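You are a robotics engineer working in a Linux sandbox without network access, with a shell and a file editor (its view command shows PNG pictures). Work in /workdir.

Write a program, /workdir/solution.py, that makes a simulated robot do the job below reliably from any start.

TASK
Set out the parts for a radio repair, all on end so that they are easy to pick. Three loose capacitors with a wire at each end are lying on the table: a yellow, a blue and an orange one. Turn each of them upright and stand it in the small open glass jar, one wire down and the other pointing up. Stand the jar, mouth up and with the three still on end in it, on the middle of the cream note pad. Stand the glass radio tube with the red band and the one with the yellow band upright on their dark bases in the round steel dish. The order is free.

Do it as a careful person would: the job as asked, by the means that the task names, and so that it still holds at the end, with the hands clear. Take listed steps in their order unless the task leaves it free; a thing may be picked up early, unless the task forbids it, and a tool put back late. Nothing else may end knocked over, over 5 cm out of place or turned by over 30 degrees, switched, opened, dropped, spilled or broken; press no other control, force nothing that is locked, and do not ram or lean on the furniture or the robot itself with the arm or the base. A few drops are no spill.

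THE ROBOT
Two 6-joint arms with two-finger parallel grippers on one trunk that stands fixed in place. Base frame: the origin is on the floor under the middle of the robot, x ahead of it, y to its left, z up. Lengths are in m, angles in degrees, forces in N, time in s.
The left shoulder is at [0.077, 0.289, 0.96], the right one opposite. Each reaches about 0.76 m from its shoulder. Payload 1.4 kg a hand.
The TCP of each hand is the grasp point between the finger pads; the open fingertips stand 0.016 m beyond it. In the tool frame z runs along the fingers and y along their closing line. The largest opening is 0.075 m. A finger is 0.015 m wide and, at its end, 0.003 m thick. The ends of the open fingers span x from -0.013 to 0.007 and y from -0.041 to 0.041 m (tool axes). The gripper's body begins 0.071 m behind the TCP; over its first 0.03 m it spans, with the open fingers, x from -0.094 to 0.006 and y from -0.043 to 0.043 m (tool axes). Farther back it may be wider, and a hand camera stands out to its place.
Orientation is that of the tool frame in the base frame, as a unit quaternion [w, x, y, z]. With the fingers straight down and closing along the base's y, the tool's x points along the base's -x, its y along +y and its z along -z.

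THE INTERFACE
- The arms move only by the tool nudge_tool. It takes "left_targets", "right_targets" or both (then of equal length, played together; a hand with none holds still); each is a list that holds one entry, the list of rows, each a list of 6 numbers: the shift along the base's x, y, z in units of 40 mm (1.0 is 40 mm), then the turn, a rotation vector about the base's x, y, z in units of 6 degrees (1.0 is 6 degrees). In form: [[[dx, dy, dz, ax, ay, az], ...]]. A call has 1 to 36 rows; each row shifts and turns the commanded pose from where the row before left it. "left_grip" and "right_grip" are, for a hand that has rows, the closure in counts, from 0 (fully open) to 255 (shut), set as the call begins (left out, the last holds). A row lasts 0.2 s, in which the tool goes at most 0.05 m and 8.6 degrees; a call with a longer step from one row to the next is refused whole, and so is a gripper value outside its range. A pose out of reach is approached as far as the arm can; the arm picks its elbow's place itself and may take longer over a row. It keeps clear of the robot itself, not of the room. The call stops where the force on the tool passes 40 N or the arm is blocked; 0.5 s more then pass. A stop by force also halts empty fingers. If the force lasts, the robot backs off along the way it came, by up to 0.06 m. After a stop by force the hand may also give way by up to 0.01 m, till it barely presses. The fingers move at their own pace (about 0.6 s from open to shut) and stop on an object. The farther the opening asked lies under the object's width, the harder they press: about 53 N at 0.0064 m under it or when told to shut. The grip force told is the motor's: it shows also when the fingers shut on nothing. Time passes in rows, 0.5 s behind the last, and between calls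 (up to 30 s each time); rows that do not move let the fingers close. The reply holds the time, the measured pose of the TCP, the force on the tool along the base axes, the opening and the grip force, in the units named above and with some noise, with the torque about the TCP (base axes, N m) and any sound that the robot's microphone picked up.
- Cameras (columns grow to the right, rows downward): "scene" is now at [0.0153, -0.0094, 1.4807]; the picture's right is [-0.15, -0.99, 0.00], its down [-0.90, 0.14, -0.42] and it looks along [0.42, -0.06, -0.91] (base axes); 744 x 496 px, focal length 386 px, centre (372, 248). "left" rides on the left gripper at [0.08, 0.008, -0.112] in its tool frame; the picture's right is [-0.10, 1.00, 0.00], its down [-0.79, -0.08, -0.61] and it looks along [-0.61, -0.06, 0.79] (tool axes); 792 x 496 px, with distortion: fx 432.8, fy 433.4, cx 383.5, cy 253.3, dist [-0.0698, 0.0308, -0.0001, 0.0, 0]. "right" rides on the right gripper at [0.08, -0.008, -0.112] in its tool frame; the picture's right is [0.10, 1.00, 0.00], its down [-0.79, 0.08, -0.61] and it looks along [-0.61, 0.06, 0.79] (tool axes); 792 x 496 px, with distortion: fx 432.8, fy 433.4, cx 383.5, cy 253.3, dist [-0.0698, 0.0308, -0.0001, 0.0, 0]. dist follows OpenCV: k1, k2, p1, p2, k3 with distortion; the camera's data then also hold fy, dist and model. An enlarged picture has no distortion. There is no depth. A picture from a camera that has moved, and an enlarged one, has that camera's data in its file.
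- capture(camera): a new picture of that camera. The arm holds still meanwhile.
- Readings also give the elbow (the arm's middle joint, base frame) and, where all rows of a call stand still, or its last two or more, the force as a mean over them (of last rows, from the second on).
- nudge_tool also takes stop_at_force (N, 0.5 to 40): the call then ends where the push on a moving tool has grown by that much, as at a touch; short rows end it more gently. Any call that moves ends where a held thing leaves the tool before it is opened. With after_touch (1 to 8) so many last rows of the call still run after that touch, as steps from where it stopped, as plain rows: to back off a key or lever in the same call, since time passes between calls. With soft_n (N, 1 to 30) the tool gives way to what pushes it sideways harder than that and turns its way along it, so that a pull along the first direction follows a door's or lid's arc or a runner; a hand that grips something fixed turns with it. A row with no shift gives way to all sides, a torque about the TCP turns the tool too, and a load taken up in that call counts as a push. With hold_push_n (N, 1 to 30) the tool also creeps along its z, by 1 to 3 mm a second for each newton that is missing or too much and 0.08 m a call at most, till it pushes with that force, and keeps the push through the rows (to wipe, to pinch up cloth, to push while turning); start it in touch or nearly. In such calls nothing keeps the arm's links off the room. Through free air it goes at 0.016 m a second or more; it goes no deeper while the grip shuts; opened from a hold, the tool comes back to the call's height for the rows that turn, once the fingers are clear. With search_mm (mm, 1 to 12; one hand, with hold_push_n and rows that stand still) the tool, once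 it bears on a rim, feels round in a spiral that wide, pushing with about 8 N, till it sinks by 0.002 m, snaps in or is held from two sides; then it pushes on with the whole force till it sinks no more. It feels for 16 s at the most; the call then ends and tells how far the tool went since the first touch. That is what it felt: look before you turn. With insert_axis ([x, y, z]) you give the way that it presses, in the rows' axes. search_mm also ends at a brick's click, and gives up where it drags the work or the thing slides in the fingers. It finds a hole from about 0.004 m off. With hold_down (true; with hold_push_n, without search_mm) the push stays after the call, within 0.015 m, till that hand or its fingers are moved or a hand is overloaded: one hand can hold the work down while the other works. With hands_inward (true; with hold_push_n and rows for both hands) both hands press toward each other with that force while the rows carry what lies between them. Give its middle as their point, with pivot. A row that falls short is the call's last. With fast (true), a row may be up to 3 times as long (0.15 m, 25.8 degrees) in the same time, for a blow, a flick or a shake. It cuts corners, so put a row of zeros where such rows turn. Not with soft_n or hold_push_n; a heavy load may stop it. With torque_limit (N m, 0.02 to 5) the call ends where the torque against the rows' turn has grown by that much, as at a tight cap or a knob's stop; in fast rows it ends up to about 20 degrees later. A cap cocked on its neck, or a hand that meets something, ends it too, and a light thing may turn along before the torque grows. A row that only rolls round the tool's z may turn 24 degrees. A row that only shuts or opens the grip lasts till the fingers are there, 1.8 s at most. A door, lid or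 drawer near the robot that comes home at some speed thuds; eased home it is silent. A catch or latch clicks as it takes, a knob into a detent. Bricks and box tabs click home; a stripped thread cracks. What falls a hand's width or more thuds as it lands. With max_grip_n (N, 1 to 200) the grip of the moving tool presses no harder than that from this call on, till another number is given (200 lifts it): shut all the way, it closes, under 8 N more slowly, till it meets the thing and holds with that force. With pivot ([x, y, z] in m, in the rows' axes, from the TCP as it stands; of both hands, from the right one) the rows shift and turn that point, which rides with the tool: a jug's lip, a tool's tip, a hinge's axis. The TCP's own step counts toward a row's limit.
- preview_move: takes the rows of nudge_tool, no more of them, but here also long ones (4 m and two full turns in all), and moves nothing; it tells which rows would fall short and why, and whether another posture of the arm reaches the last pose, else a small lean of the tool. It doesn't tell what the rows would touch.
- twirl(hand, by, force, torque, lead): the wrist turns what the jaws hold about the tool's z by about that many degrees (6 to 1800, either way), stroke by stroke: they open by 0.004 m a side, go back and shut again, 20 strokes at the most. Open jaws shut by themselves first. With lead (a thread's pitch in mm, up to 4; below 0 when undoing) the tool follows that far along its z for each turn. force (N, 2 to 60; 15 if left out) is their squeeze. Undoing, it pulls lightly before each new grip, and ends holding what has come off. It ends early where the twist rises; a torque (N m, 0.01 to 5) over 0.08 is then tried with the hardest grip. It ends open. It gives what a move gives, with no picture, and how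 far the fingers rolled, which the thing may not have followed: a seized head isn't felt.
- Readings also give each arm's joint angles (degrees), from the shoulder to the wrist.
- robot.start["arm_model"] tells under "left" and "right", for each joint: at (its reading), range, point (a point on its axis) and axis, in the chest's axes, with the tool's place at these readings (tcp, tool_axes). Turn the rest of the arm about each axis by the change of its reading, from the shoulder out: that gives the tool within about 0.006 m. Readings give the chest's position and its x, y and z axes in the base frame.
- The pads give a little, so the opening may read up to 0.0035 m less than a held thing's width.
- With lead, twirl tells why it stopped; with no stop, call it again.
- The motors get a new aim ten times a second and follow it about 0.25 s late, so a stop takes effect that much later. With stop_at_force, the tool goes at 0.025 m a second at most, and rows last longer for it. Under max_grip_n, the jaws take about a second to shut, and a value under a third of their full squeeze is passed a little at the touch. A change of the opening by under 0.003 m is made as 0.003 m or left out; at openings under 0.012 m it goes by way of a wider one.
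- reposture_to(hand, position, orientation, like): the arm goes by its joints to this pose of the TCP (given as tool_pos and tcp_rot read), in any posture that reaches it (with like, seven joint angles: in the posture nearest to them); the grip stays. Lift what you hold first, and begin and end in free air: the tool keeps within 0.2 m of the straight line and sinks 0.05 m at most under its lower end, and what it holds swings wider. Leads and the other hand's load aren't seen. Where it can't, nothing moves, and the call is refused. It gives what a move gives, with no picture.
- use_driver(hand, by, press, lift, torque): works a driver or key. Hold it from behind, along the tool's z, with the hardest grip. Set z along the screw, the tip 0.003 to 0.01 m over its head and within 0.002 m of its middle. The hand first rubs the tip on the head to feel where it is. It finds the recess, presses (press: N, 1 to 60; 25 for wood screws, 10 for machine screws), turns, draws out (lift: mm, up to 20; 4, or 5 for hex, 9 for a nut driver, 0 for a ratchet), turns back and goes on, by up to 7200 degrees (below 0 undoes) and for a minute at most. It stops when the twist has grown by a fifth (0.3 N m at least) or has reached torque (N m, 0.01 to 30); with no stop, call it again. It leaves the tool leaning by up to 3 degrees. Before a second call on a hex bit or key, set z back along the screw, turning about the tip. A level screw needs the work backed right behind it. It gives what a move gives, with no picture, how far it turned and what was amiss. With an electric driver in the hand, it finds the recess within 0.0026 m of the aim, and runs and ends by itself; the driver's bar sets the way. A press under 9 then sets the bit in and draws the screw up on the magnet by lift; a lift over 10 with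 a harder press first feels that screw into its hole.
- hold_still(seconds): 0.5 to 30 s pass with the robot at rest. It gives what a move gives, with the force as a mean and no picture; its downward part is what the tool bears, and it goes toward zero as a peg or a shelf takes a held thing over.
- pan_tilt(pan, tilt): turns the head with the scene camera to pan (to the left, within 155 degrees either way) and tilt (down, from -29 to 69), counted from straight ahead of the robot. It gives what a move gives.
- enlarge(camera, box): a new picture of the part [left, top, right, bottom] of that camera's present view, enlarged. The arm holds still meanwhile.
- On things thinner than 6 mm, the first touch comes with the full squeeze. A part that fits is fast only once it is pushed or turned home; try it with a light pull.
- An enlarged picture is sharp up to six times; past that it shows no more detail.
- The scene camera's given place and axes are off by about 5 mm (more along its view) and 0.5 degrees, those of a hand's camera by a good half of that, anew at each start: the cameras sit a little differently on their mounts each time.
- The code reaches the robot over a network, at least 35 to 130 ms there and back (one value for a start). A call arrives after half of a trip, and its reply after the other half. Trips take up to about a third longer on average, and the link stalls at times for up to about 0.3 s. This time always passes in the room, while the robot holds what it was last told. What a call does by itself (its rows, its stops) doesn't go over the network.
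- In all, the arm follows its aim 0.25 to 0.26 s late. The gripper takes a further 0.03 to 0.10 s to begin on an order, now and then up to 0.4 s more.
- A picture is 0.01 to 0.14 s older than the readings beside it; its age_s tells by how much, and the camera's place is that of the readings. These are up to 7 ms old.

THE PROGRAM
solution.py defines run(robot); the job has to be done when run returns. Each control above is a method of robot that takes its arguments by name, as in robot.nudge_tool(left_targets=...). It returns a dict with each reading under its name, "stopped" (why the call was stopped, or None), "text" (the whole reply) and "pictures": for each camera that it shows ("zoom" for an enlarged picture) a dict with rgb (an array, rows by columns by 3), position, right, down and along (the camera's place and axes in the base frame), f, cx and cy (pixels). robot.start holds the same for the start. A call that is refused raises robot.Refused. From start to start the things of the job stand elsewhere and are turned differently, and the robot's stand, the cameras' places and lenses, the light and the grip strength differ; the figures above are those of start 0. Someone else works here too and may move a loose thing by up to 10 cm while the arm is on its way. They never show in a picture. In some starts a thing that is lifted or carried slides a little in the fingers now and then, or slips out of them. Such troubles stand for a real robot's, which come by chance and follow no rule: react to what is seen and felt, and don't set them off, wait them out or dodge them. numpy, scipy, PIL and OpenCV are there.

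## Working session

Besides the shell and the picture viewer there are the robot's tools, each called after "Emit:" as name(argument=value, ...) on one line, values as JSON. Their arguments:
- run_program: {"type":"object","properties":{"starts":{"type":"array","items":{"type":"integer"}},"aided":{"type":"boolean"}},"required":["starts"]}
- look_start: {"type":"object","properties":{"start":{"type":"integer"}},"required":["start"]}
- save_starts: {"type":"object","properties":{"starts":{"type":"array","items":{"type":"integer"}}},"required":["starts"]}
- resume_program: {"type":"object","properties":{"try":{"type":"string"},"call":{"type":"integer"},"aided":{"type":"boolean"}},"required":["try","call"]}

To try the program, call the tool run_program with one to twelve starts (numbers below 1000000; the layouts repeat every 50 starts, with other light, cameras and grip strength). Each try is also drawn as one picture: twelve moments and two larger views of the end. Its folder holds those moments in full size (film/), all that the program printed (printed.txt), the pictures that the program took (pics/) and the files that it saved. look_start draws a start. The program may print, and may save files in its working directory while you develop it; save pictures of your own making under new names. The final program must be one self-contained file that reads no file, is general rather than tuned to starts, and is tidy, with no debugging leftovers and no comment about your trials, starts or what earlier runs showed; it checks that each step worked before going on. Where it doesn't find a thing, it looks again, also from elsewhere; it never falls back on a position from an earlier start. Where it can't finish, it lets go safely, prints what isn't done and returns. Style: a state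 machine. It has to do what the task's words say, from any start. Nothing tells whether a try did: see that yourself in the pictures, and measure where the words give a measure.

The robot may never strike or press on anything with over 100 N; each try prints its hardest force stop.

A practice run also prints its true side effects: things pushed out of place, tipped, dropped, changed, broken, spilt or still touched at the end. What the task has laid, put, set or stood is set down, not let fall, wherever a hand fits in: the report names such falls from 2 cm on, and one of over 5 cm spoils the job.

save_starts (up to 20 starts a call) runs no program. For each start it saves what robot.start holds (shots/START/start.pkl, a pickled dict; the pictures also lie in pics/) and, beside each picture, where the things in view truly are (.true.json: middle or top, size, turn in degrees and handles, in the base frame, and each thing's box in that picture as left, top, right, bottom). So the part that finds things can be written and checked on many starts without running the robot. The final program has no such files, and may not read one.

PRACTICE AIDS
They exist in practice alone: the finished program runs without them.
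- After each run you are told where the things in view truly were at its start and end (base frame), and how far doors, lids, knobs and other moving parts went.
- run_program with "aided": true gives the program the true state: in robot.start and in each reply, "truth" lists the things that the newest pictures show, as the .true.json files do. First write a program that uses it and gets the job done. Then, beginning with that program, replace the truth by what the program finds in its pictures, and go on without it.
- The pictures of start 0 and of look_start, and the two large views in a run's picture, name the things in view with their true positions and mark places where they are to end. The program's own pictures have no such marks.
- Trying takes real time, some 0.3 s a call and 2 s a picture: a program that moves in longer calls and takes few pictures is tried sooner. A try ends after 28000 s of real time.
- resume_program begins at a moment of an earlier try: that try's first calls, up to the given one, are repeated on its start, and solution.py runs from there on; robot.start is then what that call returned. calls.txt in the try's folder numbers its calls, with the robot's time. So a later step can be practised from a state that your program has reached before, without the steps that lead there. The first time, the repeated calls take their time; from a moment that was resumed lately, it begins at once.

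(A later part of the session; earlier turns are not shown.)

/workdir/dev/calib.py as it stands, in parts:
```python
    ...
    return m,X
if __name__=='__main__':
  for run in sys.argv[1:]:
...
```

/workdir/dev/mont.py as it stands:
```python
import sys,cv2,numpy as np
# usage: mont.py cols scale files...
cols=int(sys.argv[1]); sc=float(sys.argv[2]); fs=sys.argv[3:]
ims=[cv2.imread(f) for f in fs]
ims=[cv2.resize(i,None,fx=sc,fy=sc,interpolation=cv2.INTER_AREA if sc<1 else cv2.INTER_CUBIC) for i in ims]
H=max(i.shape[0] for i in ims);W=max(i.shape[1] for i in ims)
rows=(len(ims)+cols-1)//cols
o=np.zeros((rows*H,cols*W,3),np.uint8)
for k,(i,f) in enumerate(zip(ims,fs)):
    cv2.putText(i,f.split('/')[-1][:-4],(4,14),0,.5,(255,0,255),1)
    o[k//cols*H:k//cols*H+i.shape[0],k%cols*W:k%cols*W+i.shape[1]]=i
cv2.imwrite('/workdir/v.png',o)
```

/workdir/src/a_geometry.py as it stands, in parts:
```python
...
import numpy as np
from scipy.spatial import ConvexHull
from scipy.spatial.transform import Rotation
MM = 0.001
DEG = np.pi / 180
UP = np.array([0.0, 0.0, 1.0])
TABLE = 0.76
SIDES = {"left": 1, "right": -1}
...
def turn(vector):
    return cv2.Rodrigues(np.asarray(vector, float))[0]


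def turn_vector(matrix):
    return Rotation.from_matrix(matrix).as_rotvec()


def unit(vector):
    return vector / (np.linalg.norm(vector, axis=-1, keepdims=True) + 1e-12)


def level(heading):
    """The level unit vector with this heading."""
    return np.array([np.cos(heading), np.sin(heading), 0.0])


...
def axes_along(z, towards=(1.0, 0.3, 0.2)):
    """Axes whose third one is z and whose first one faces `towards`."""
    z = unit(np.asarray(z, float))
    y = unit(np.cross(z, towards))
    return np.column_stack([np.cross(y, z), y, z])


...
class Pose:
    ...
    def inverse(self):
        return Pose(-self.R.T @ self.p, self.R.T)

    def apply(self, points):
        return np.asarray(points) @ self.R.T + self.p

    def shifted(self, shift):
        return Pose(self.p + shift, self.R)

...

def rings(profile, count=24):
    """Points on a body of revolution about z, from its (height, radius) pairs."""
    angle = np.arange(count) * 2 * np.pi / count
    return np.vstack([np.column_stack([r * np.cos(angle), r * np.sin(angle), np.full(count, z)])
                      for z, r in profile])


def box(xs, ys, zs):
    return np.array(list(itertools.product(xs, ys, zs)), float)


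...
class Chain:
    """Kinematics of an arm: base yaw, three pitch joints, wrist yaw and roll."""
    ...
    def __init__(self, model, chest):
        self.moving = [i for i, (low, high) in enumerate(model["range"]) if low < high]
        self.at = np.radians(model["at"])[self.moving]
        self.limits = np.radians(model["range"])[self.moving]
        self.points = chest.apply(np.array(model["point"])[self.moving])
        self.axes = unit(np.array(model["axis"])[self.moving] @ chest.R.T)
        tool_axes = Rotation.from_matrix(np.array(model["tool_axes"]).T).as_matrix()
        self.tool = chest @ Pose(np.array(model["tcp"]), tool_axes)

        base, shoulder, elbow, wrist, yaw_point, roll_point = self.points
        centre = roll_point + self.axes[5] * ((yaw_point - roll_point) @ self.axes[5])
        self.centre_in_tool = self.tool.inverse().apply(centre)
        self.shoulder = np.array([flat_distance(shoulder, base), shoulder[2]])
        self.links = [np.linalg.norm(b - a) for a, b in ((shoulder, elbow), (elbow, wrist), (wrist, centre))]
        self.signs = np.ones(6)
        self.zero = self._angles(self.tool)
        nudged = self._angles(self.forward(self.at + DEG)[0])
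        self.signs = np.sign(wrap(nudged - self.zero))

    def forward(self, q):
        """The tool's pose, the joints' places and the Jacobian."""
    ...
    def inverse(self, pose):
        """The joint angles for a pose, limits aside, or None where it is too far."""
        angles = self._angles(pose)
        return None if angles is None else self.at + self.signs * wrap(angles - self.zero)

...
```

View /workdir/v1.png

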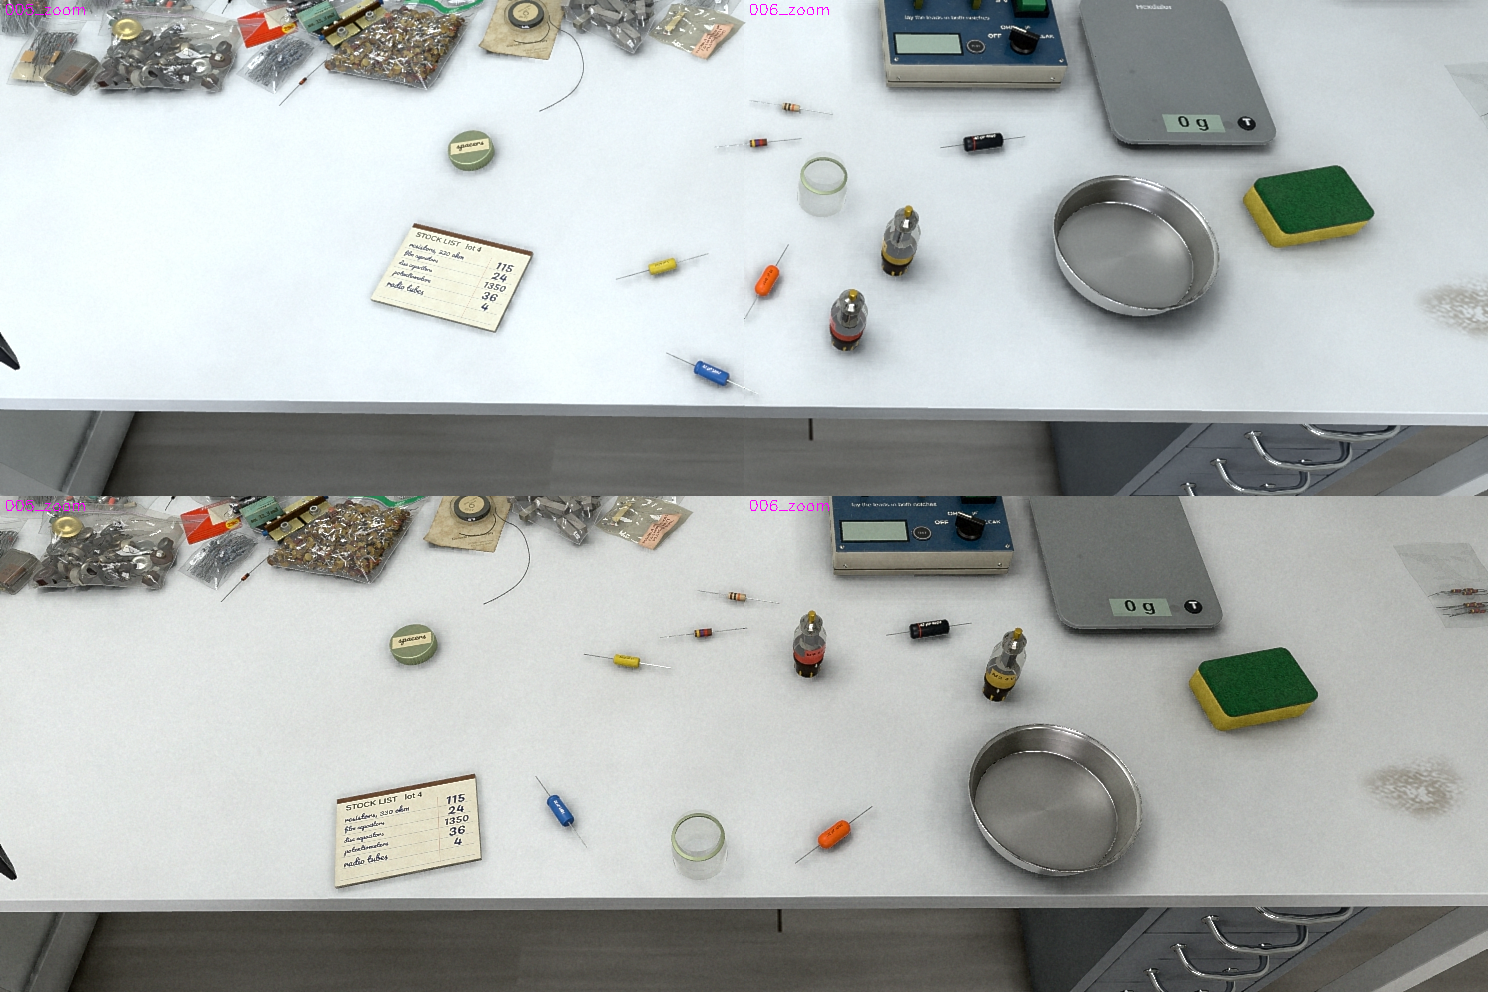

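View /workdir/v.png

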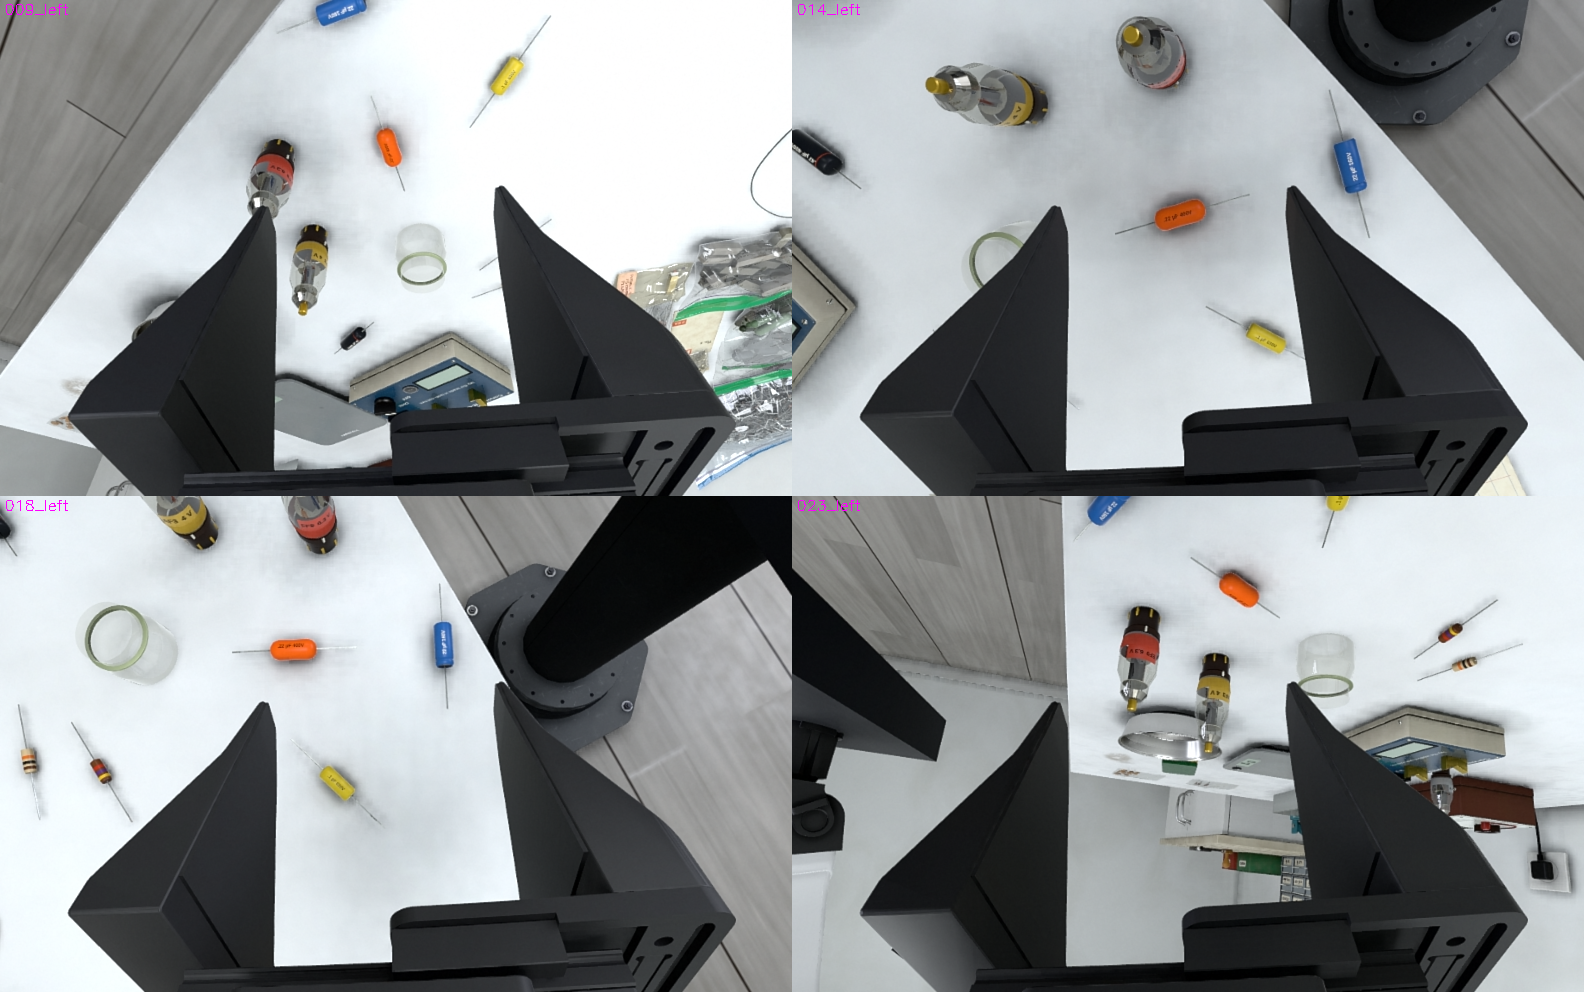

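```bash
cd /workdir && cat > dev/t2.py <<'E'
import sys,pickle; sys.path.insert(0,'/workdir/src')
from a_geometry import *
np.set_printoptions(suppress=True,linewidth=200,precision=4)
s,log=pickle.load(open('runs/008_start2/log.pkl','rb'))
r=log[5][2]; print(r['left_joint angles'],r['left_tool_pos'],r['left_tcp_rot'],r['chest position'],r['chest axes'],r['left_width'])
p=log[6][2]['pictures']['left']; print({k:v for k,v in p.items() if k!='rgb'})
ch=Pose(np.array(s['chest position']),Rotation.from_matrix(np.array(s['chest axes']).T).as_matrix())
for h in SIDES:
  c=Chain(s['arm_model'][h],ch); M=[]
  for n,k,r in log:
    if n=='nudge_tool': last=r
    if n=='capture' and k['camera']==h:
        p=r['pictures'][h]; q=np.radians(last[h+'_joint angles'])[c.moving]; w=last[h+'_tcp_rot']
        T=Pose(np.array(last[h+'_tool_pos']),Rotation.from_quat(np.roll(w,-1)).as_matrix()); F=c.forward(q)[0]
        C=Pose(np.array(p['position']),Rotation.from_matrix(np.c_[p['right'],p['down'],p['along']]).as_matrix())
        a=T.inverse()@C; b=F.inverse()@C
        M.append(np.r_[a.p*1e3,np.degrees(turn_vector(a.R)),b.p*1e3,np.degrees(turn_vector(b.R))])
  print(np.mean(M,0));print(np.std(M,0))
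ims=[]
for h in SIDES:
  A=[pickle.load(open(f'shots/{i}/start.pkl','rb'))['pictures'][h]['rgb'] for i in (0,1,2)]
  for a in A:
    g=np.clip((a/255.)**.5*255,0,255).astype(np.uint8)
    ims.append(np.hstack([cv2.resize(g[165:265,x:x+70],None,fx=4,fy=4,interpolation=cv2.INTER_CUBIC) for x in ((225,475) if h=='left' else (225,470))]))
cv2.imwrite('v.png',np.vstack([np.hstack(ims[:3]),np.hstack(ims[3:])])[...,::-1])
E
python3 dev/t2.py
```

```text
[36.9, 32.3, 0.0, 64.2, 72.9, 89.5, -1.0] [0.3892, 0.0517, 0.971] [0.086, 0.324, 0.942, -0.033] [0.0, -0.0001, 0.96] [[1.0, 0.0, 0.0], [0.0, 1.0, 0.0], [0.0, 0.0, 1.0]] 0.0749
{'position': array([0.3145, 0.119 , 1.0661]), 'right': array([0.6892, 0.7245, 0.0099]), 'down': array([ 0.4766, -0.4637,  0.7469]), 'along': array([ 0.5457, -0.51  , -0.6649]), 'f': 432.8, 'cx': 383.5, 'cy': 253.3, 'fy': 433.4, 'dist': array([-0.0698,  0.0308, -0.0001,  0.    ,  0.    ]), 'model': 'radial', 'age_s': 0.04}
[  80.4838    7.394  -111.8821  -28.3993  -31.3413   91.7152   80.4763    7.4445 -111.8698  -28.4078  -31.3473   91.7254]
[0.9092 0.8924 0.4045 0.058  0.1216 0.044  0.9371 1.0282 0.4631 0.052  0.1271 0.0666]
[  80.3751   -7.4911 -111.8545  -30.5356  -27.6659   81.0965   80.3825   -7.4364 -111.8246  -30.5259  -27.6661   81.076 ]
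[0.7316 0.5439 0.3142 0.0785 0.0754 0.0558 0.9419 0.5797 0.3957 0.0706 0.0743 0.0493]
```

View /workdir/v.png

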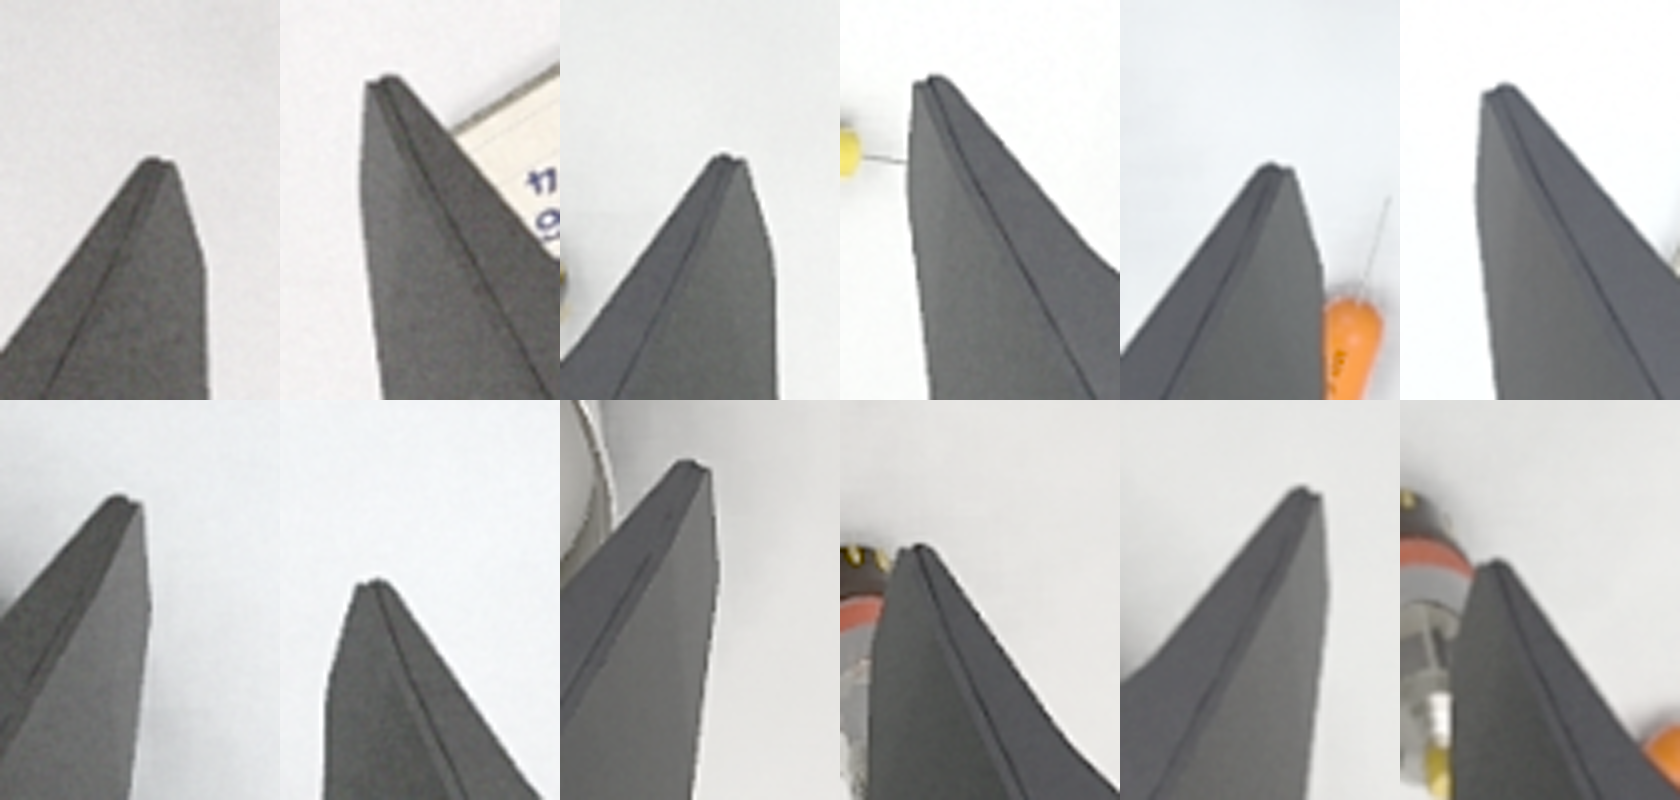

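```bash
cd /workdir && python3 - <<'E'
s=open('src/a_geometry.py').read()
s=s.replace('''def rings(profile, count=24):''','''def pose_from(position, *axes):
    return Pose(np.array(position, float), Rotation.from_matrix(np.column_stack(axes)).as_matrix())


class Convex:
    """A convex solid."""

    def __init__(self, points):
        self.points = points
        planes = np.unique(ConvexHull(points).equations.round(7), axis=0)
        self.normals, self.offsets = planes[:, :3], planes[:, 3]

    def distance(self, points):
        """A lower bound of the distance to each point; below zero inside."""
        return (points @ self.normals.T + self.offsets).max(axis=-1)

    def hides(self, eye, points, margin=0.0):
        """Whether the solid lies between the eye and each point."""
        start = self.normals @ eye + self.offsets - margin
        rate = (points - eye) @ self.normals.T + 1e-12
        crossing = -start / rate
        enter = np.where(rate < 0, crossing, 0.0).max(axis=1)
        leave = np.where(rate > 0, crossing, 1.0).min(axis=1)
        return np.maximum(enter, 0.0) < np.minimum(leave, 1.0)


def rings(profile, count=24):''')
s=s.replace('''        tool_axes = Rotation.from_matrix(np.array(model["tool_axes"]).T).as_matrix()
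        self.tool = chest @ Pose(np.array(model["tcp"]), tool_axes)
''','''        self.tool = chest @ pose_from(model["tcp"], *model["tool_axes"])
''')
open('src/a_geometry.py','w').write(s)
E
cat > src/b_shapes.py <<'E'


# ---------------------------------------------------------------- shapes

OPEN = 75 * MM
FINGER = MM * np.array([
    (6.5, 0, 16), (-6.5, 0, 16), (6.5, 3.5, 16), (-6.5, 3.5, 16), (-66, 0, -44), (-94, 0, -60),
    (-94, 24, -62), (6.5, 0, -65), (6.5, 24, -62)])
FINGERTIP = MM * np.array([
    (6, 0, 16), (-6, 0, 16), (6, 3, 16), (-26, 0, -4), (6, 8, -10)])
FINGER_SOLID = Convex(FINGER)
HAND_SOLIDS = [
    Convex(MM * box((-94, 6), (-55, 55), (-95, -63))),
    Convex(MM * box((-94, -12), (-32, 32), (-145, -95))),
    Convex(MM * box((-105, 15), (-55, 55), (-215, -135))),
    Convex(MM * np.vstack([box((68, 98), (-23, 23), (-137, -107)), box((-15,), (-20, 20), (-137, -112))])),
]


def on_finger(points, side, width):
    """Takes points of one finger's frame to the tool frame."""
    return (points + [0, width / 2, 0]) * [1, side, 1]


def from_finger(points, side, width):
    return points * [1, side, 1] - [0, width / 2, 0]


@dataclass(frozen=True, eq=False)
class Feature:
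    """What a picture shows of a thing: the outline of a convex part, a thin line or a rim."""
    style: str
    colour: str
    contrast: float
    points: np.ndarray
    width: float = 0.0
    doubt: float = 0.3 * MM
    behind: Convex = None
    telling: bool = True


@dataclass(eq=False)
class Thing:
    """One of the things of the job. Its z axis is its axis of symmetry."""
    name: str
    kind: str
    colour: str
    features: list
    profile: np.ndarray
    frame: np.ndarray = None
    holder: str = None

    @property
    def width(self):
        return 2 * self.profile[:, 1].max()

    @property
    def surface(self):
        """Points a few millimetres apart all over the thing."""
        steps = np.r_[0, np.cumsum(np.linalg.norm(np.diff(self.profile, axis=0), axis=1))]
        spots = np.union1d(steps, np.arange(0, steps[-1], 5 * MM + self.width / 20))
        profile = np.column_stack([np.interp(spots, steps, column) for column in self.profile.T])
        return np.vstack([rings([(z, r)], 1 + int(r / (0.8 * MM))) for z, r in profile])


def circle(height, radius):
    points = rings([(height, radius)], 48)
    return np.vstack([points, points[:1]])


WIRE_END = 46.5 * MM
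JAR_HEIGHT, JAR_NECK, JAR_FLOOR = 52 * MM, 18 * MM, 4 * MM
JAR_RING = (41 * MM, 21.5 * MM)
PAD_SIZE = MM * np.array([127, 90, 4])
DISH_RIM = (41 * MM, 73 * MM)
DISH_FLOOR = (14 * MM, 63 * MM)


def capacitor(colour, half_profile):
    half = MM * np.array(half_profile, float)
    body = np.vstack([half[::-1] * [-1, 1], half])
    wires = [Feature("line", "grey", 0.12, np.outer([half[-1, 0] + 4 * MM, WIRE_END - MM], end * UP),
                     width=MM, doubt=0.2 * MM, behind=Convex(rings(body, 12)), telling=False)
             for end in (-1, 1)]
    profile = np.vstack([(-WIRE_END, 0), (body[0, 0], 0), body, (body[-1, 0], 0), (WIRE_END, 0)])
    return Thing(f"{colour} capacitor", "capacitor", colour,
                 [Feature("outline", colour, 0.35, rings(body))] + wires, profile)


def tube(colour, height):
    profile = MM * np.array([(0, 13), (22, 13), (36, 16), (52, 16), (height - 26, 11), (height - 15, 11),
                             (height - 8, 4), (height, 4)], float)
    features = [
        Feature("outline", "dark", 0.25, rings(MM * np.array([(0, 13), (22, 13)])),
                behind=Convex(rings(profile[1:] + [0, MM / 2], 12))),
        Feature("outline", colour, 0.3, rings(MM * np.array([(24, 14), (35, 16)])), doubt=MM,
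                behind=Convex(rings(np.vstack([MM * np.array([36, 16.5]), profile[3:]]), 12))),
        Feature("outline", "yellow", 0.35, rings(MM * np.array([(height - 8, 3.65), (height, 3.65)]))),
    ]
    return Thing(f"tube with the {colour} band", "tube", colour, features, profile)


def things_of_the_job():
    jar_profile = MM * np.array([(0, 22), (4, 24.5), (32, 24.5), (42, 23), (44, 20.5), (52, 20.5)])
    jar_ring = Feature("line", "olive", 0.04, circle(*JAR_RING), width=3.5 * MM)
    pad_edge = Feature("outline", "cream", 0.05, box((-0.5, 0.5), (-0.5, 0.5), (0, 1)) * PAD_SIZE)
    dish_rim = Feature("rim", "grey", 0.15, circle(*DISH_RIM), doubt=1.5 * MM)
    return [
        capacitor("blue", [(14, 6), (15, 5)]),
        capacitor("orange", [(10, 7), (13.5, 6.1), (16, 3.6), (17, 1)]),
        capacitor("yellow", [(11.5, 5), (13, 4), (13.5, 2.5)]),
        Thing("jar", "jar", "olive", [jar_ring], jar_profile),
        tube("red", 85),
        tube("yellow", 95),
        Thing("note pad", "pad", "cream", [pad_edge], np.array([(0, 0), (PAD_SIZE[2], 0)])),
        Thing("dish", "dish", "grey", [dish_rim], np.array([DISH_FLOOR, (DISH_RIM[0] + MM, 71 * MM),
                                                            (DISH_RIM[0] + MM, 76 * MM)])),
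    ]
E
cat > src/c_views.py <<'E'


# ---------------------------------------------------------------- pictures

HUES = {"blue": (215, 30), "orange": (21, 15), "red": (5, 15), "yellow": (48, 19)}


@dataclass
class Marks:
    """Points along a feature, with their pixels and the normals of the feature there."""
    feature: Feature
    points: np.ndarray
    pixels: np.ndarray
    normals: np.ndarray
    scale: float
    share: float


class View:
    """A picture, balanced so that the bench is white, and its camera as the robot tells it."""

    def __init__(self, picture, white):
        self.camera = pose_from(picture["position"], picture["right"], picture["down"], picture["along"])
        self.focal = np.array([picture["f"], picture.get("fy") or picture["f"]])
        self.centre = np.array([picture["cx"], picture["cy"]]) - 0.5
        self.radial = np.zeros(2) if picture.get("dist") is None else np.array(picture["dist"][:2])
        rgb = cv2.GaussianBlur(picture["rgb"].astype(np.float32), (0, 0), 0.7)
        self.rgb = rgb / white.astype(np.float32)
        self.rgb /= np.percentile(self.rgb[::4, ::4, 1], 80)
        self.size = np.array(rgb.shape[1::-1])
        self.fields = {}
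        self.side = self.posture = self.width = None

    def field(self, colour):
        """How much of a colour each pixel has."""
        if colour not in self.fields:
            red, green, blue = cv2.split(self.rgb)
            if colour in HUES:
                hue, saturation, value = cv2.split(cv2.cvtColor(self.rgb, cv2.COLOR_RGB2HSV))
                off = ((hue - HUES[colour][0] + 180) % 360 - 180) / HUES[colour][1]
                amount = np.exp(-off ** 4) * saturation * value / (value + 0.15)
            elif colour == "olive":
                amount = np.minimum(green - blue, 0.25 * (green - blue) + 3 * (green - red))
                amount = np.clip(cv2.GaussianBlur(amount, (0, 0), 0.8), -0.02, 0.2)
            elif colour == "cream":
                amount = np.clip((red + green - 2 * blue) / (red + green + 0.3), -0.02, 0.11)
            elif colour == "dark":
                amount = 1 - np.minimum(red / 2 + green / 2, 0.7)
            else:
                amount = green
            self.fields[colour] = amount.astype(np.float32)
        return self.fields[colour]

    def project(self, local):
        """The pixels of points given in the camera's frame; far off for those not ahead."""
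        ahead = local[..., 2:] > np.maximum(0.02, 0.6 * np.hypot(local[..., :1], local[..., 1:2]))
        flat = np.where(ahead, local[..., :2] / np.maximum(local[..., 2:], 0.02), 3.0)
        square = (flat ** 2).sum(axis=-1, keepdims=True)
        return self.centre + self.focal * flat * (1 + square * (self.radial[0] + square * self.radial[1]))

    def contains(self, pixels, border=3):
        return ((pixels > border) & (pixels < self.size - 1 - border)).all(axis=-1)

    def sample(self, colour, pixels):
        return cv2.remap(self.field(colour), pixels.astype(np.float32), None, cv2.INTER_LINEAR,
                         borderMode=cv2.BORDER_REPLICATE)

    def trace(self, feature, pose, hidden):
        """The visible marks of a feature whose thing has this pose in the camera's frame."""
        local = pose.apply(feature.points)
        corners = self.project(local)
        if corners.max() > 3 * self.size[0]:
            return None
        order = np.arange(len(corners))
        if feature.style == "outline":
            order = cv2.convexHull(corners.astype(np.float32), returnPoints=False).ravel()
            order = np.append(order, order[0])
        sides = np.diff(corners[order], axis=0)
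        lengths = np.r_[0, np.cumsum(np.linalg.norm(sides, axis=1))]
        count = int(np.clip(lengths[-1] / 5, 6, 48))
        spots = (np.arange(count) + 0.5) / count * lengths[-1]
        points = np.column_stack([np.interp(spots, lengths, column) for column in feature.points[order].T])
        normals = unit(sides[np.maximum(np.searchsorted(lengths, spots) - 1, 0)][:, ::-1] * [1, -1])
        pixels = self.project(pose.apply(points))
        seen = self.contains(pixels) & ~hidden(points)
        if feature.behind is not None:
            seen &= ~feature.behind.hides(pose.inverse().p, points)
        if seen.sum() < 3:
            return None
        return Marks(feature, points[seen], pixels[seen], normals[seen],
                     self.focal[0] / local[:, 2].mean(), seen.mean())

    def response(self, marks, shifts, slack):
        """How well the picture fits each mark at each shift; 1 is a clear fit."""
        feature = marks.feature
        at = marks.pixels[:, None] + shifts
        across = marks.normals[:, None] * (slack + 0.6 * feature.width * marks.scale)
        inner, outer = self.sample(feature.colour, at - across), self.sample(feature.colour, at + across)
        if feature.style == "outline":
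            fit = inner - outer
        elif feature.style == "rim":
            fit = np.abs(inner - outer)
        else:
            core = marks.normals[:, None] * 0.25 * feature.width * marks.scale
            fit = (self.sample(feature.colour, at - core) + self.sample(feature.colour, at + core)
                   - inner - outer) / 2
            if feature.colour == "grey":
                fit = np.abs(fit)
            fit = fit - np.abs(inner - outer) / 4
        return fit / feature.contrast * self.contains(at)

    def offsets(self, marks, shift, reach):
        """How far along its normal each mark truly lies, and whether it was found."""
        steps = np.arange(-reach, reach + 0.1, 0.25)
        fit = self.response(marks, shift + steps[:, None] * marks.normals[:, None], 1.3)
        best = (fit * (1 - 0.4 * (steps / reach) ** 2)).argmax(axis=1)
        rows = np.arange(len(best))
        peak = fit[rows, best]
        top = np.maximum(fit - 0.7 * peak[:, None], 0) * (np.abs(steps - steps[best, None]) < 3)
        found = (peak > 0.5) & (best > 0) & (best < len(steps) - 1)
        return top @ steps / (top.sum(axis=1) + 1e-9) + marks.normals @ shift, found


def white_of(pictures):
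    """A camera's colour cast, from the bright and plain pixels of its pictures."""
    pixels = np.vstack([cv2.blur(picture["rgb"], (3, 3))[::4, ::4].reshape(-1, 3) for picture in pictures])
    pixels = pixels[pixels.max(axis=1) < 248].astype(float)
    bright = pixels[pixels[:, 1] >= np.percentile(pixels[:, 1], 75)]
    casts = bright / bright[:, 1:2]
    near = np.abs(casts - np.median(casts, axis=0)).max(axis=1) < 0.03
    return casts[near].mean(axis=0)
E
cat > src/d_world.py <<'E'


# ---------------------------------------------------------------- the estimate

@dataclass(frozen=True)
class Posture:
    """Joint angles as read, and the side (-1 to 1) of each joint's play that they lie on."""
    q: np.ndarray
    play: np.ndarray


def cross_matrix(v):
    return np.array([[0, -v[2], v[1]], [v[2], 0, -v[0]], [-v[1], v[0], 0]])


def carried(rate, lever):
    """The twist of a point of a rigid body, from that of a point `lever` before it."""
    return np.vstack([rate[:3] - cross_matrix(lever) @ rate[3:], rate[3:]])


class World:
    """A Kalman filter over the poses of the things and the errors of arms and cameras."""

    DRIFT = DEG * np.array([0.05, 0.08, 0.08, 0.12, 0.12, 0.12])
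    DRIFT_WAY = 40 * DEG
    ARM_ERRORS = {
        "zero": DEG * np.array([1.0, 1.2, 1.2, 2.5, 2.5, 2.5]),
        "sag": DEG * np.array([0.0, 0.8, 0.8, 1.5, 1.5, 1.5]),
        "play": DEG * np.array([0.15, 0.05, 0.05, 0.1, 0.1, 0.1]),
        "drift": DRIFT,
        "base": np.full(3, 12 * MM),
        "mount": np.r_[np.full(3, 2.5 * MM), np.full(3, 0.35 * DEG)],
    }
    HEAD_ERROR = np.r_[5 * MM, 5 * MM, 9 * MM, np.full(3, 0.5 * DEG)]

    def __init__(self, chains, mounts, things):
        self.chains, self.mounts = chains, mounts
        sizes = {"head": 6, **{thing: 6 for thing in things}}
        sizes.update({(side, name): len(spread) for side in SIDES for name, spread in self.ARM_ERRORS.items()})
        ends = np.cumsum(list(sizes.values()))
        self.blocks = {key: slice(end - size, end) for (key, size), end in zip(sizes.items(), ends)}
        self.x, self.P = np.zeros(ends[-1]), np.zeros((ends[-1], ends[-1]))
        self.last_q = {side: chains[side].at for side in SIDES}
        self._reset("head", 0.0, np.diag(self.HEAD_ERROR))
        for side in SIDES:
            self.forget_arm(side)

    def __getitem__(self, key):
        return self.x[self.blocks[key]]

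    def _reset(self, key, value, root):
        block = self.blocks[key]
        self.x[block] = value
        self.P[block, :] = self.P[:, block] = 0.0
        self.P[block, block] = root @ root.T

    def forget_arm(self, side):
        for name, spread in self.ARM_ERRORS.items():
            self._reset((side, name), 0.0, np.diag(spread))

    def put(self, thing, pose, spread, axes=np.eye(3), holder=None):
        """Starts a thing's estimate anew; `spread` is its doubt along and about the axes."""
        thing.frame, thing.holder = pose.R, holder
        self._reset(thing, np.r_[pose.p, 0, 0, 0], np.kron(np.eye(2), axes) * spread)

    def loosen(self, thing, spread):
        block = self.blocks[thing]
        self.P[block, block] += np.diag(np.square(spread))

    def pose(self, thing):
        """A thing's pose on the bench or, while it is held, in the tool frame."""
        return Pose(self[thing][:3].copy(), turn(self[thing][3:]) @ thing.frame)

    # -- arms and cameras

    def _joint_terms(self, side, posture):
        tool, _, jacobian = self.chains[side].forward(posture.q)
        weight_at = tool.R @ [-0.03, 0.0, -0.09]
        load = -carried(jacobian, weight_at)[2] / 0.3
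        return {"zero": np.ones(6), "sag": load, "play": posture.play, "drift": np.ones(6)}

    def _joint_errors(self, side, terms):
        return sum(term * self[side, name] for name, term in terms.items())

    def tool_and_rate(self, side, posture):
        """Where the tool truly is, and how that changes with the state."""
        terms = self._joint_terms(side, posture)
        pose, _, jacobian = self.chains[side].forward(posture.q + self._joint_errors(side, terms))
        rate = np.zeros((6, len(self.x)))
        for name, term in terms.items():
            rate[:, self.blocks[side, name]] = jacobian * term
        rate[:3, self.blocks[side, "base"]] = np.eye(3)
        return pose.shifted(self[side, "base"]), rate

    def tool(self, side, posture):
        return self.tool_and_rate(side, posture)[0]

    def joints_for(self, side, pose, play=np.zeros(6)):
        """The readings at which the tool truly has this pose, or None."""
        q = self.chains[side].inverse(pose.shifted(-self[side, "base"]))
        if q is None:
            return None
        return q - self._joint_errors(side, self._joint_terms(side, Posture(q - self[side, "zero"], play)))

    def camera(self, view):
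        """Where a view's camera truly was, and how that changes with the state."""
        if view.side is None:
            key, given, rate = "head", view.camera, np.zeros((6, len(self.x)))
        else:
            tool, rate = self.tool_and_rate(view.side, view.posture)
            key, given = (view.side, "mount"), tool @ self.mounts[view.side]
            rate = carried(rate, given.p - tool.p)
        rate[:, self.blocks[key]] = np.kron(np.eye(2), given.R)
        return given @ Pose(self[key][:3], turn(self[key][3:])), rate

    def drift(self, side, q):
        """What the arm's model leaves out changes with the posture."""
        keep = np.exp(-np.linalg.norm(q - self.last_q[side]) / self.DRIFT_WAY - 0.02)
        block = self.blocks[side, "drift"]
        self.x[block] *= keep
        self.P[block, :] *= keep
        self.P[:, block] *= keep
        self.P[block, block] += np.diag(self.DRIFT ** 2) * (1 - keep ** 2)
        self.last_q[side] = q

    def correct(self, prior, residuals, rates, noise):
        """One step of the iterated filter: from the prior, linearised about the present state."""
        x, P = prior
        gain = np.linalg.solve(rates @ P @ rates.T + noise, rates @ P).T
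        self.x = x + gain @ (residuals + rates @ (self.x - x))
        self.P = P - gain @ rates @ P
        self.P = (self.P + self.P.T) / 2

    def snapshot(self):
        return self.x.copy(), self.P.copy()


class Sighting:
    """Matches the things of the world with one view, and corrects the world by it."""

    GOOD = 0.5

    def __init__(self, world, view):
        self.world, self.view = world, view
        self._aim()

    def _aim(self):
        self.camera, self.camera_rate = self.world.camera(self.view)
        if self.view.side:
            self.tool, self.tool_rate = self.world.tool_and_rate(self.view.side, self.view.posture)

    def _placed(self, thing):
        """A thing's pose and its rate; None stands for the gripper itself."""
        if thing is None:
            return self.tool, self.tool_rate
        pose, rate, axes = self.world.pose(thing), np.zeros_like(self.camera_rate), np.eye(3)
        if thing.holder:
            rate, axes = carried(self.tool_rate, self.tool.R @ pose.p), self.tool.R
            pose = self.tool @ pose
        rate[:, self.world.blocks[thing]] = np.kron(np.eye(2), axes)
        return pose, rate

    def _behind_hand(self, points):
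        if not self.view.side:
            return np.zeros(len(points), bool)
        to_tool, width = self.tool.inverse(), self.view.width
        eye, points = to_tool.apply(self.camera.p), to_tool.apply(points)
        hidden = HAND_SOLIDS[0].hides(eye, points, 3 * MM)
        for side in (-1, 1):
            hidden |= FINGER_SOLID.hides(from_finger(eye, side, width), from_finger(points, side, width), MM)
        return hidden

    def marks(self, thing, pose):
        if thing is None:
            features = [Feature("outline", "dark", 0.2, on_finger(FINGERTIP, side, self.view.width))
                        for side in (-1, 1)]
            hidden = lambda points: points[:, 2] < -3 * MM
        else:
            features = thing.features
            hidden = lambda points: self._behind_hand(pose.apply(points))
        traced = (self.view.trace(feature, self.camera.inverse() @ pose, hidden) for feature in features)
        return [marks for marks in traced if marks is not None]

    def _pixel_rates(self, points, pose, rate):
        """How the pixels of a thing's points change with the state."""
        places = pose.apply(points)
        x, y, z = self.camera.inverse().apply(places).T
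        zero = np.zeros(len(z))
        by_place = np.stack([np.column_stack([1 / z, zero, -x / z ** 2]),
                             np.column_stack([zero, 1 / z, -y / z ** 2])], axis=1)
        by_place = self.view.focal[0] * by_place @ self.camera.R.T
        return (by_place @ (rate[:3] - self.camera_rate[:3])
                + np.cross((places - pose.p)[:, None], by_place) @ rate[3:]
                - np.cross((places - self.camera.p)[:, None], by_place) @ self.camera_rate[3:])

    def best_shift(self, traced, shifts, costs=0.0, slack=2.5):
        """The shift at which the telling marks fit best, and how well."""
        fits = [np.clip(self.view.response(marks, shifts, slack), -0.5, 1.2).mean(axis=0) * marks.share
                for marks in traced if marks.feature.telling]
        scores = np.sum(fits, axis=0) / sum(marks.share for marks in traced if marks.feature.telling)
        best = np.argmax(scores - costs)
        return shifts[best], scores[best]

    def shows(self, thing, traced):
        """Whether enough of a thing should be in sight to judge it."""
        shares = [marks.share for marks in traced if marks.feature.telling]
        return sum(shares) > (0.55 if thing is None or not thing.holder else 0.2)

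    def search(self, thing):
        """Looks for a thing as far around its expected place as the doubt reaches."""
        pose, rate = self._placed(thing)
        traced = self.marks(thing, pose)
        if not self.shows(thing, traced):
            return None, None
        rates = self._pixel_rates(traced[0].points.mean(axis=0, keepdims=True), pose, rate)[0]
        doubt = rates @ self.world.P @ rates.T + np.eye(2) * 1.5 ** 2
        reach = np.minimum(3.5 * np.sqrt(np.diag(doubt)), 150)
        step = max(1.0, reach.max() / 60)
        shifts = np.stack(np.meshgrid(*(np.arange(-r, r, step) for r in reach)), axis=-1).reshape(-1, 2)
        distances = np.einsum("ij,jk,ik->i", shifts, np.linalg.inv(doubt), shifts)
        inside = distances < 3.5 ** 2
        return self.best_shift(traced, shifts[inside], 0.015 * distances[inside], 2.0 + step / 2)

    def fit(self, shifts, prior):
        """Fits the state to the marks of these things, each of which lies off by its shift."""
        for stage, reach in enumerate((7, 4, 3)):
            residuals, rates, noises = [], [], []
            for thing, shift in shifts.items():
                pose, rate = self._placed(thing)
                shift = shift if stage == 0 else np.zeros(2)
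                for marks in self.marks(thing, pose):
                    offsets, found = self.view.offsets(marks, shift, reach)
                    if found.sum() < 3:
                        continue
                    offsets, normals = offsets[found], marks.normals[found]
                    misfits = offsets - normals @ shift
                    misfits -= np.median(misfits)
                    common = 0.3 + marks.feature.doubt * marks.scale
                    swell = 0.0 if marks.feature.style == "line" else 2 * common
                    noises.append(np.diag(1 + (misfits / (reach / 4)) ** 2) + swell ** 2
                                  + common ** 2 * normals @ normals.T)
                    residuals.append(offsets)
                    rates.append(np.einsum("ij,ijk->ik", normals,
                                           self._pixel_rates(marks.points[found], pose, rate)))
            if residuals:
                self.world.correct(prior, np.concatenate(residuals), np.vstack(rates), block_diag(*noises))
                self._aim()

    def match(self, things):
        """Returns the things that were found, and those that should have been but were not."""
        if self.view.side:
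            self.world.drift(self.view.side, self.view.posture.q)
            self._aim()
        prior, found, missed = self.world.snapshot(), [], []
        for thing in things:
            shift, score = self.search(thing)
            if score is None:
                continue
            if score < self.GOOD:
                missed.append(thing)
                continue
            self.fit({**{other: np.zeros(2) for other in found}, thing: shift}, prior)
            found.append(thing)
        return found, missed
E
sed -i 's/^from scipy.spatial import ConvexHull/from scipy.linalg import block_diag\nfrom scipy.spatial import ConvexHull/' src/a_geometry.py
cat > dev/lib.py <<'E'
import glob,pickle,sys,time
for f in sorted(glob.glob('/workdir/src/*.py')): exec(compile(open(f).read(),f,'exec'))
np.set_printoptions(suppress=True,linewidth=200,precision=1)
TN={'blue capacitor':'electrolytic capacitor','orange capacitor':'dipped film capacitor','yellow capacitor':'polyester capacitor','jar':'small glass jar',
'tube with the red band':'six-volt radio tube','tube with the yellow band':'four-volt radio tube','note pad':'stock list pad','dish':'steel parts dish'}
def true_pose(th,T):
    t=T[TN[th.name]]; c=np.array(t['centre']); a=np.radians(t['yaw'])
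    if th.kind=='capacitor': return Pose(np.r_[c[:2],TABLE+th.width/2],axes_along(level(a),UP))
    return Pose(np.r_[c[:2],TABLE],turn(UP*a))
def tool_read(r,h): return Pose(np.array(r[h+'_tool_pos']),Rotation.from_quat(np.roll(r[h+'_tcp_rot'],-1)).as_matrix())
def cam_of(p): return pose_from(p['position'],p['right'],p['down'],p['along'])
def draw(sg,things,scale=1):
    im=np.clip(sg.view.rgb*215,0,255).astype(np.uint8)[...,::-1].copy(); im=cv2.resize(im,None,fx=scale,fy=scale,interpolation=cv2.INTER_CUBIC)
    for th in things:
        if th is not None and (th.frame is None or (th.holder and th.holder!=sg.view.side)): continue
        if th is None and not sg.view.side: continue
        for m in sg.marks(th,sg._placed(th)[0]):
            o,f=sg.view.offsets(m,np.zeros(2),3)
            for u,ok in zip(m.pixels,f): cv2.circle(im,tuple(np.round(((u+.5)*scale-.5)*8).astype(int)),8,(0,200,0) if ok else (255,0,255),-1,cv2.LINE_AA,3)
    return im
E
cat > dev/off1.py <<'E'
exec(open('/workdir/dev/lib.py').read())
def replay(run,show=None,verbose=True):
    s,log=pickle.load(open(run+'/log.pkl','rb')); T={t['name']:t for t in s['truth']}
    for n,k,r in log: T.update({t['name']:t for t in r['truth']})
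    chest=pose_from(s['chest position'],*s['chest axes']); chains={h:Chain(s['arm_model'][h],chest) for h in SIDES}
    mounts={h:tool_read(s,h).inverse()@cam_of(s['pictures'][h]) for h in SIDES}
    things=things_of_the_job(); w=World(chains,mounts,things)
    for th in things:
        w.put(th,true_pose(th,T),np.r_[.4*MM,.4*MM,.2*MM,.3*DEG,.3*DEG,.5*DEG])
    white={h:white_of([r['pictures'][h] for n,k,r in log if h in r.get('pictures',{})][:3]) for h in('left','right','zoom')}
    last=prev=s; ims=[]; out=[]
    for n,k,r in log:
        if n=='nudge_tool': prev=last; last=r
        if n in('capture','enlarge'):
            h=list(r['pictures'])[0]; v=View(r['pictures'][h],white[h])
            if h in SIDES:
                q=chains[h].inverse(v.camera@mounts[h].inverse()); v.side=h; v.width=OPEN
                v.posture=Posture(q,np.clip((np.radians(np.subtract(last[h+'_joint angles'],prev[h+'_joint angles']))[chains[h].moving])/DEG,-1,1))
            t0=time.time(); sg=Sighting(w,v); c0=sg.camera; f,m=sg.match(things); c1=sg.camera
            X=c1.p+c1.axis*.15
            d=(c0@c1.inverse()).apply(X)-X
            if verbose: print(h,'found',[t.name[:2]+t.name[-8:-5] for t in f],'missed',[t.name for t in m],d*1e3,np.degrees(turn_vector(c0.R@c1.R.T)),'%.1fs'%(time.time()-t0))
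            out.append((h,len(f),[t.name for t in m],d,turn_vector(c0.R@c1.R.T)))
            if show: ims.append(draw(sg,things+[None]))
    return w,ims,out
if __name__=='__main__':
    w,ims,_=replay(sys.argv[1],True)
    for h in SIDES:
        for n in w.ARM_ERRORS: print(h,n,np.round(w[h,n]*(1e3 if n in('base','mount') else 1/DEG),2).tolist())
    for i,im in enumerate(ims): cv2.imwrite('/tmp/o%02d.png'%i,im)
E
python3 dev/off1.py runs/008_start2 && python3 dev/mont.py 2 1 /tmp/o0[0-5].png
```

```text
zoom found ['blapa', 'yeapa', 'nonot'] missed [] [ 2.2 -4.6 -6.3] [-0.3  0.1 -0.7] 0.1s
zoom found ['orapa', 'ja', 'tured', 'tulow', 'di'] missed [] [ 0.8 -2.5 -1.3] [ 0.2  0.  -0. ] 0.1s
left found ['orapa', 'yeapa', 'ja', 'tured', 'tulow'] missed [] [-0.9 -3.6  4.7] [-0.7 -0.7  0.4] 0.2s
left found ['blapa', 'orapa', 'yeapa', 'ja', 'tured', 'tulow'] missed [] [-2.5 -5.5  2.3] [-0.1 -0.5  0.1] 0.2s
left found ['blapa', 'orapa', 'yeapa', 'tured', 'tulow'] missed [] [-0.   0.9  0.3] [-0.  -0.1 -0.1] 0.2s
left found ['blapa', 'orapa', 'yeapa', 'tured', 'tulow'] missed [] [ 0.3  1.  -1.3] [0.2 0.1 0.1] 0.2s
left found ['blapa', 'orapa', 'yeapa', 'ja', 'tured', 'tulow'] missed [] [-0.3  0.3 -0.9] [0.3 0.6 0.1] 0.2s
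left found ['blapa', 'orapa', 'yeapa', 'ja', 'tured', 'tulow', 'di'] missed [] [-3.1 -0.1 -2.5] [-0.1  0.2 -0.3] 0.2s
left found ['orapa', 'ja', 'tured', 'tulow', 'di'] missed [] [ 1.2 -0.7  0.4] [-0.3 -0.2  0. ] 0.1s
left found ['orapa', 'ja', 'tured', 'tulow'] missed [] [ 0.6 -0.2  0.6] [-0.1 -0.2  0.1] 0.1s
left found ['blapa', 'orapa', 'yeapa', 'ja', 'tured', 'tulow', 'di'] missed [] [-0.8  1.  -1. ] [0.1 0.1 0.1] 0.2s
left found ['blapa', 'orapa', 'yeapa', 'tured', 'tulow'] missed [] [-0.1 -0.4  0.1] [-0.1 -0.1 -0.1] 0.2s
left found ['blapa', 'orapa', 'ja', 'tured', 'tulow', 'di'] missed [] [ 0.2  0.6 -0.1] [ 0. -0.  0.] 0.2s
left found ['blapa', 'orapa', 'ja', 'tured', 'tulow'] missed [] [-0.8 -0.2 -0. ] [-0.1  0.1 -0.1] 0.2s
right found ['blapa', 'orapa', 'yeapa', 'ja', 'tured', 'tulow', 'nonot'] missed [] [ 2.8  4.7 -4.6] [1.9 0.7 3.2] 0.3s
right found ['blapa', 'orapa', 'yeapa', 'ja', 'tured', 'tulow'] missed [] [ 0.7 -3.3  1.6] [ 0.2 -0.  -0.1] 0.2s
right found ['blapa', 'orapa', 'yeapa', 'ja', 'tured', 'tulow'] missed [] [0.8 0.9 1.3] [ 0.2 -0.1 -0.1] 0.2s
right found ['blapa', 'orapa', 'yeapa', 'tured', 'tulow'] missed [] [-6.8  1.1 -0.5] [-0.1  0.2 -0.1] 0.2s
right found ['blapa', 'orapa', 'yeapa', 'tured', 'tulow'] missed [] [-0.6  0.6  0.3] [0.1 0.  0. ] 0.2s
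right found ['blapa', 'orapa', 'yeapa', 'ja', 'tured', 'tulow', 'nonot'] missed [] [ 0.1 -0.  -0.3] [-0.3  0.  -0.1] 0.2s
right found ['blapa', 'orapa', 'yeapa', 'tured', 'tulow', 'nonot'] missed [] [0.3 1.5 1.1] [ 0.3 -0.1  0. ] 0.2s
right found ['blapa', 'orapa', 'yeapa', 'ja', 'tured', 'tulow', 'nonot'] missed [] [ 0.2 -0.1 -0.5] [-0.1  0.  -0. ] 0.2s
right found ['orapa', 'yeapa', 'ja', 'tured', 'tulow'] missed [] [-0.2  0.8 -0.3] [0.1 0.  0.1] 0.2s
right found ['blapa', 'orapa', 'yeapa', 'ja', 'tured', 'tulow', 'nonot'] missed [] [-0.3 -1.5 -0.5] [-0.1  0.1 -0.1] 0.2s
right found ['orapa', 'yeapa', 'ja', 'tured', 'tulow'] missed [] [ 0.3 -0.3  1.7] [ 0.  -0.2  0.1] 0.1s
right found ['blapa', 'orapa', 'yeapa', 'ja', 'tured', 'tulow'] missed [] [0.1 0.3 0. ] [ 0.1  0.1 -0.1] 0.2s
zoom found ['blapa', 'yeapa', 'nonot'] missed [] [ 0.1 -0.1 -0. ] [0. 0. 0.] 0.1s
zoom found ['orapa', 'ja', 'tured', 'tulow', 'di'] missed [] [ 0.1 -0.4 -0.2] [ 0. -0.  0.] 0.1s
left zero [-0.4, -0.73, -0.4, 1.46, -0.54, -0.84]
left sag [0.0, 0.42, 0.27, 0.41, -0.16, -0.22]
left play [-0.06, -0.02, 0.03, -0.04, -0.05, -0.08]
left drift [-0.01, 0.02, -0.01, -0.05, 0.05, -0.0]
left base [4.51, 1.3, -4.35]
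left mount [-0.26, 0.19, 3.11, 1.2, 0.62, 1.15]
right zero [0.57, -0.41, -0.66, 0.51, 2.36, 3.09]
right sag [0.0, 0.3, 0.7, 1.27, -0.21, -0.05]
right play [-0.09, -0.01, 0.02, -0.05, -0.02, -0.01]
right drift [0.01, 0.01, 0.02, 0.01, 0.02, -0.07]
right base [1.4, -0.96, -0.06]
right mount [0.54, 1.02, -4.93, -0.18, -1.38, -0.14]
```

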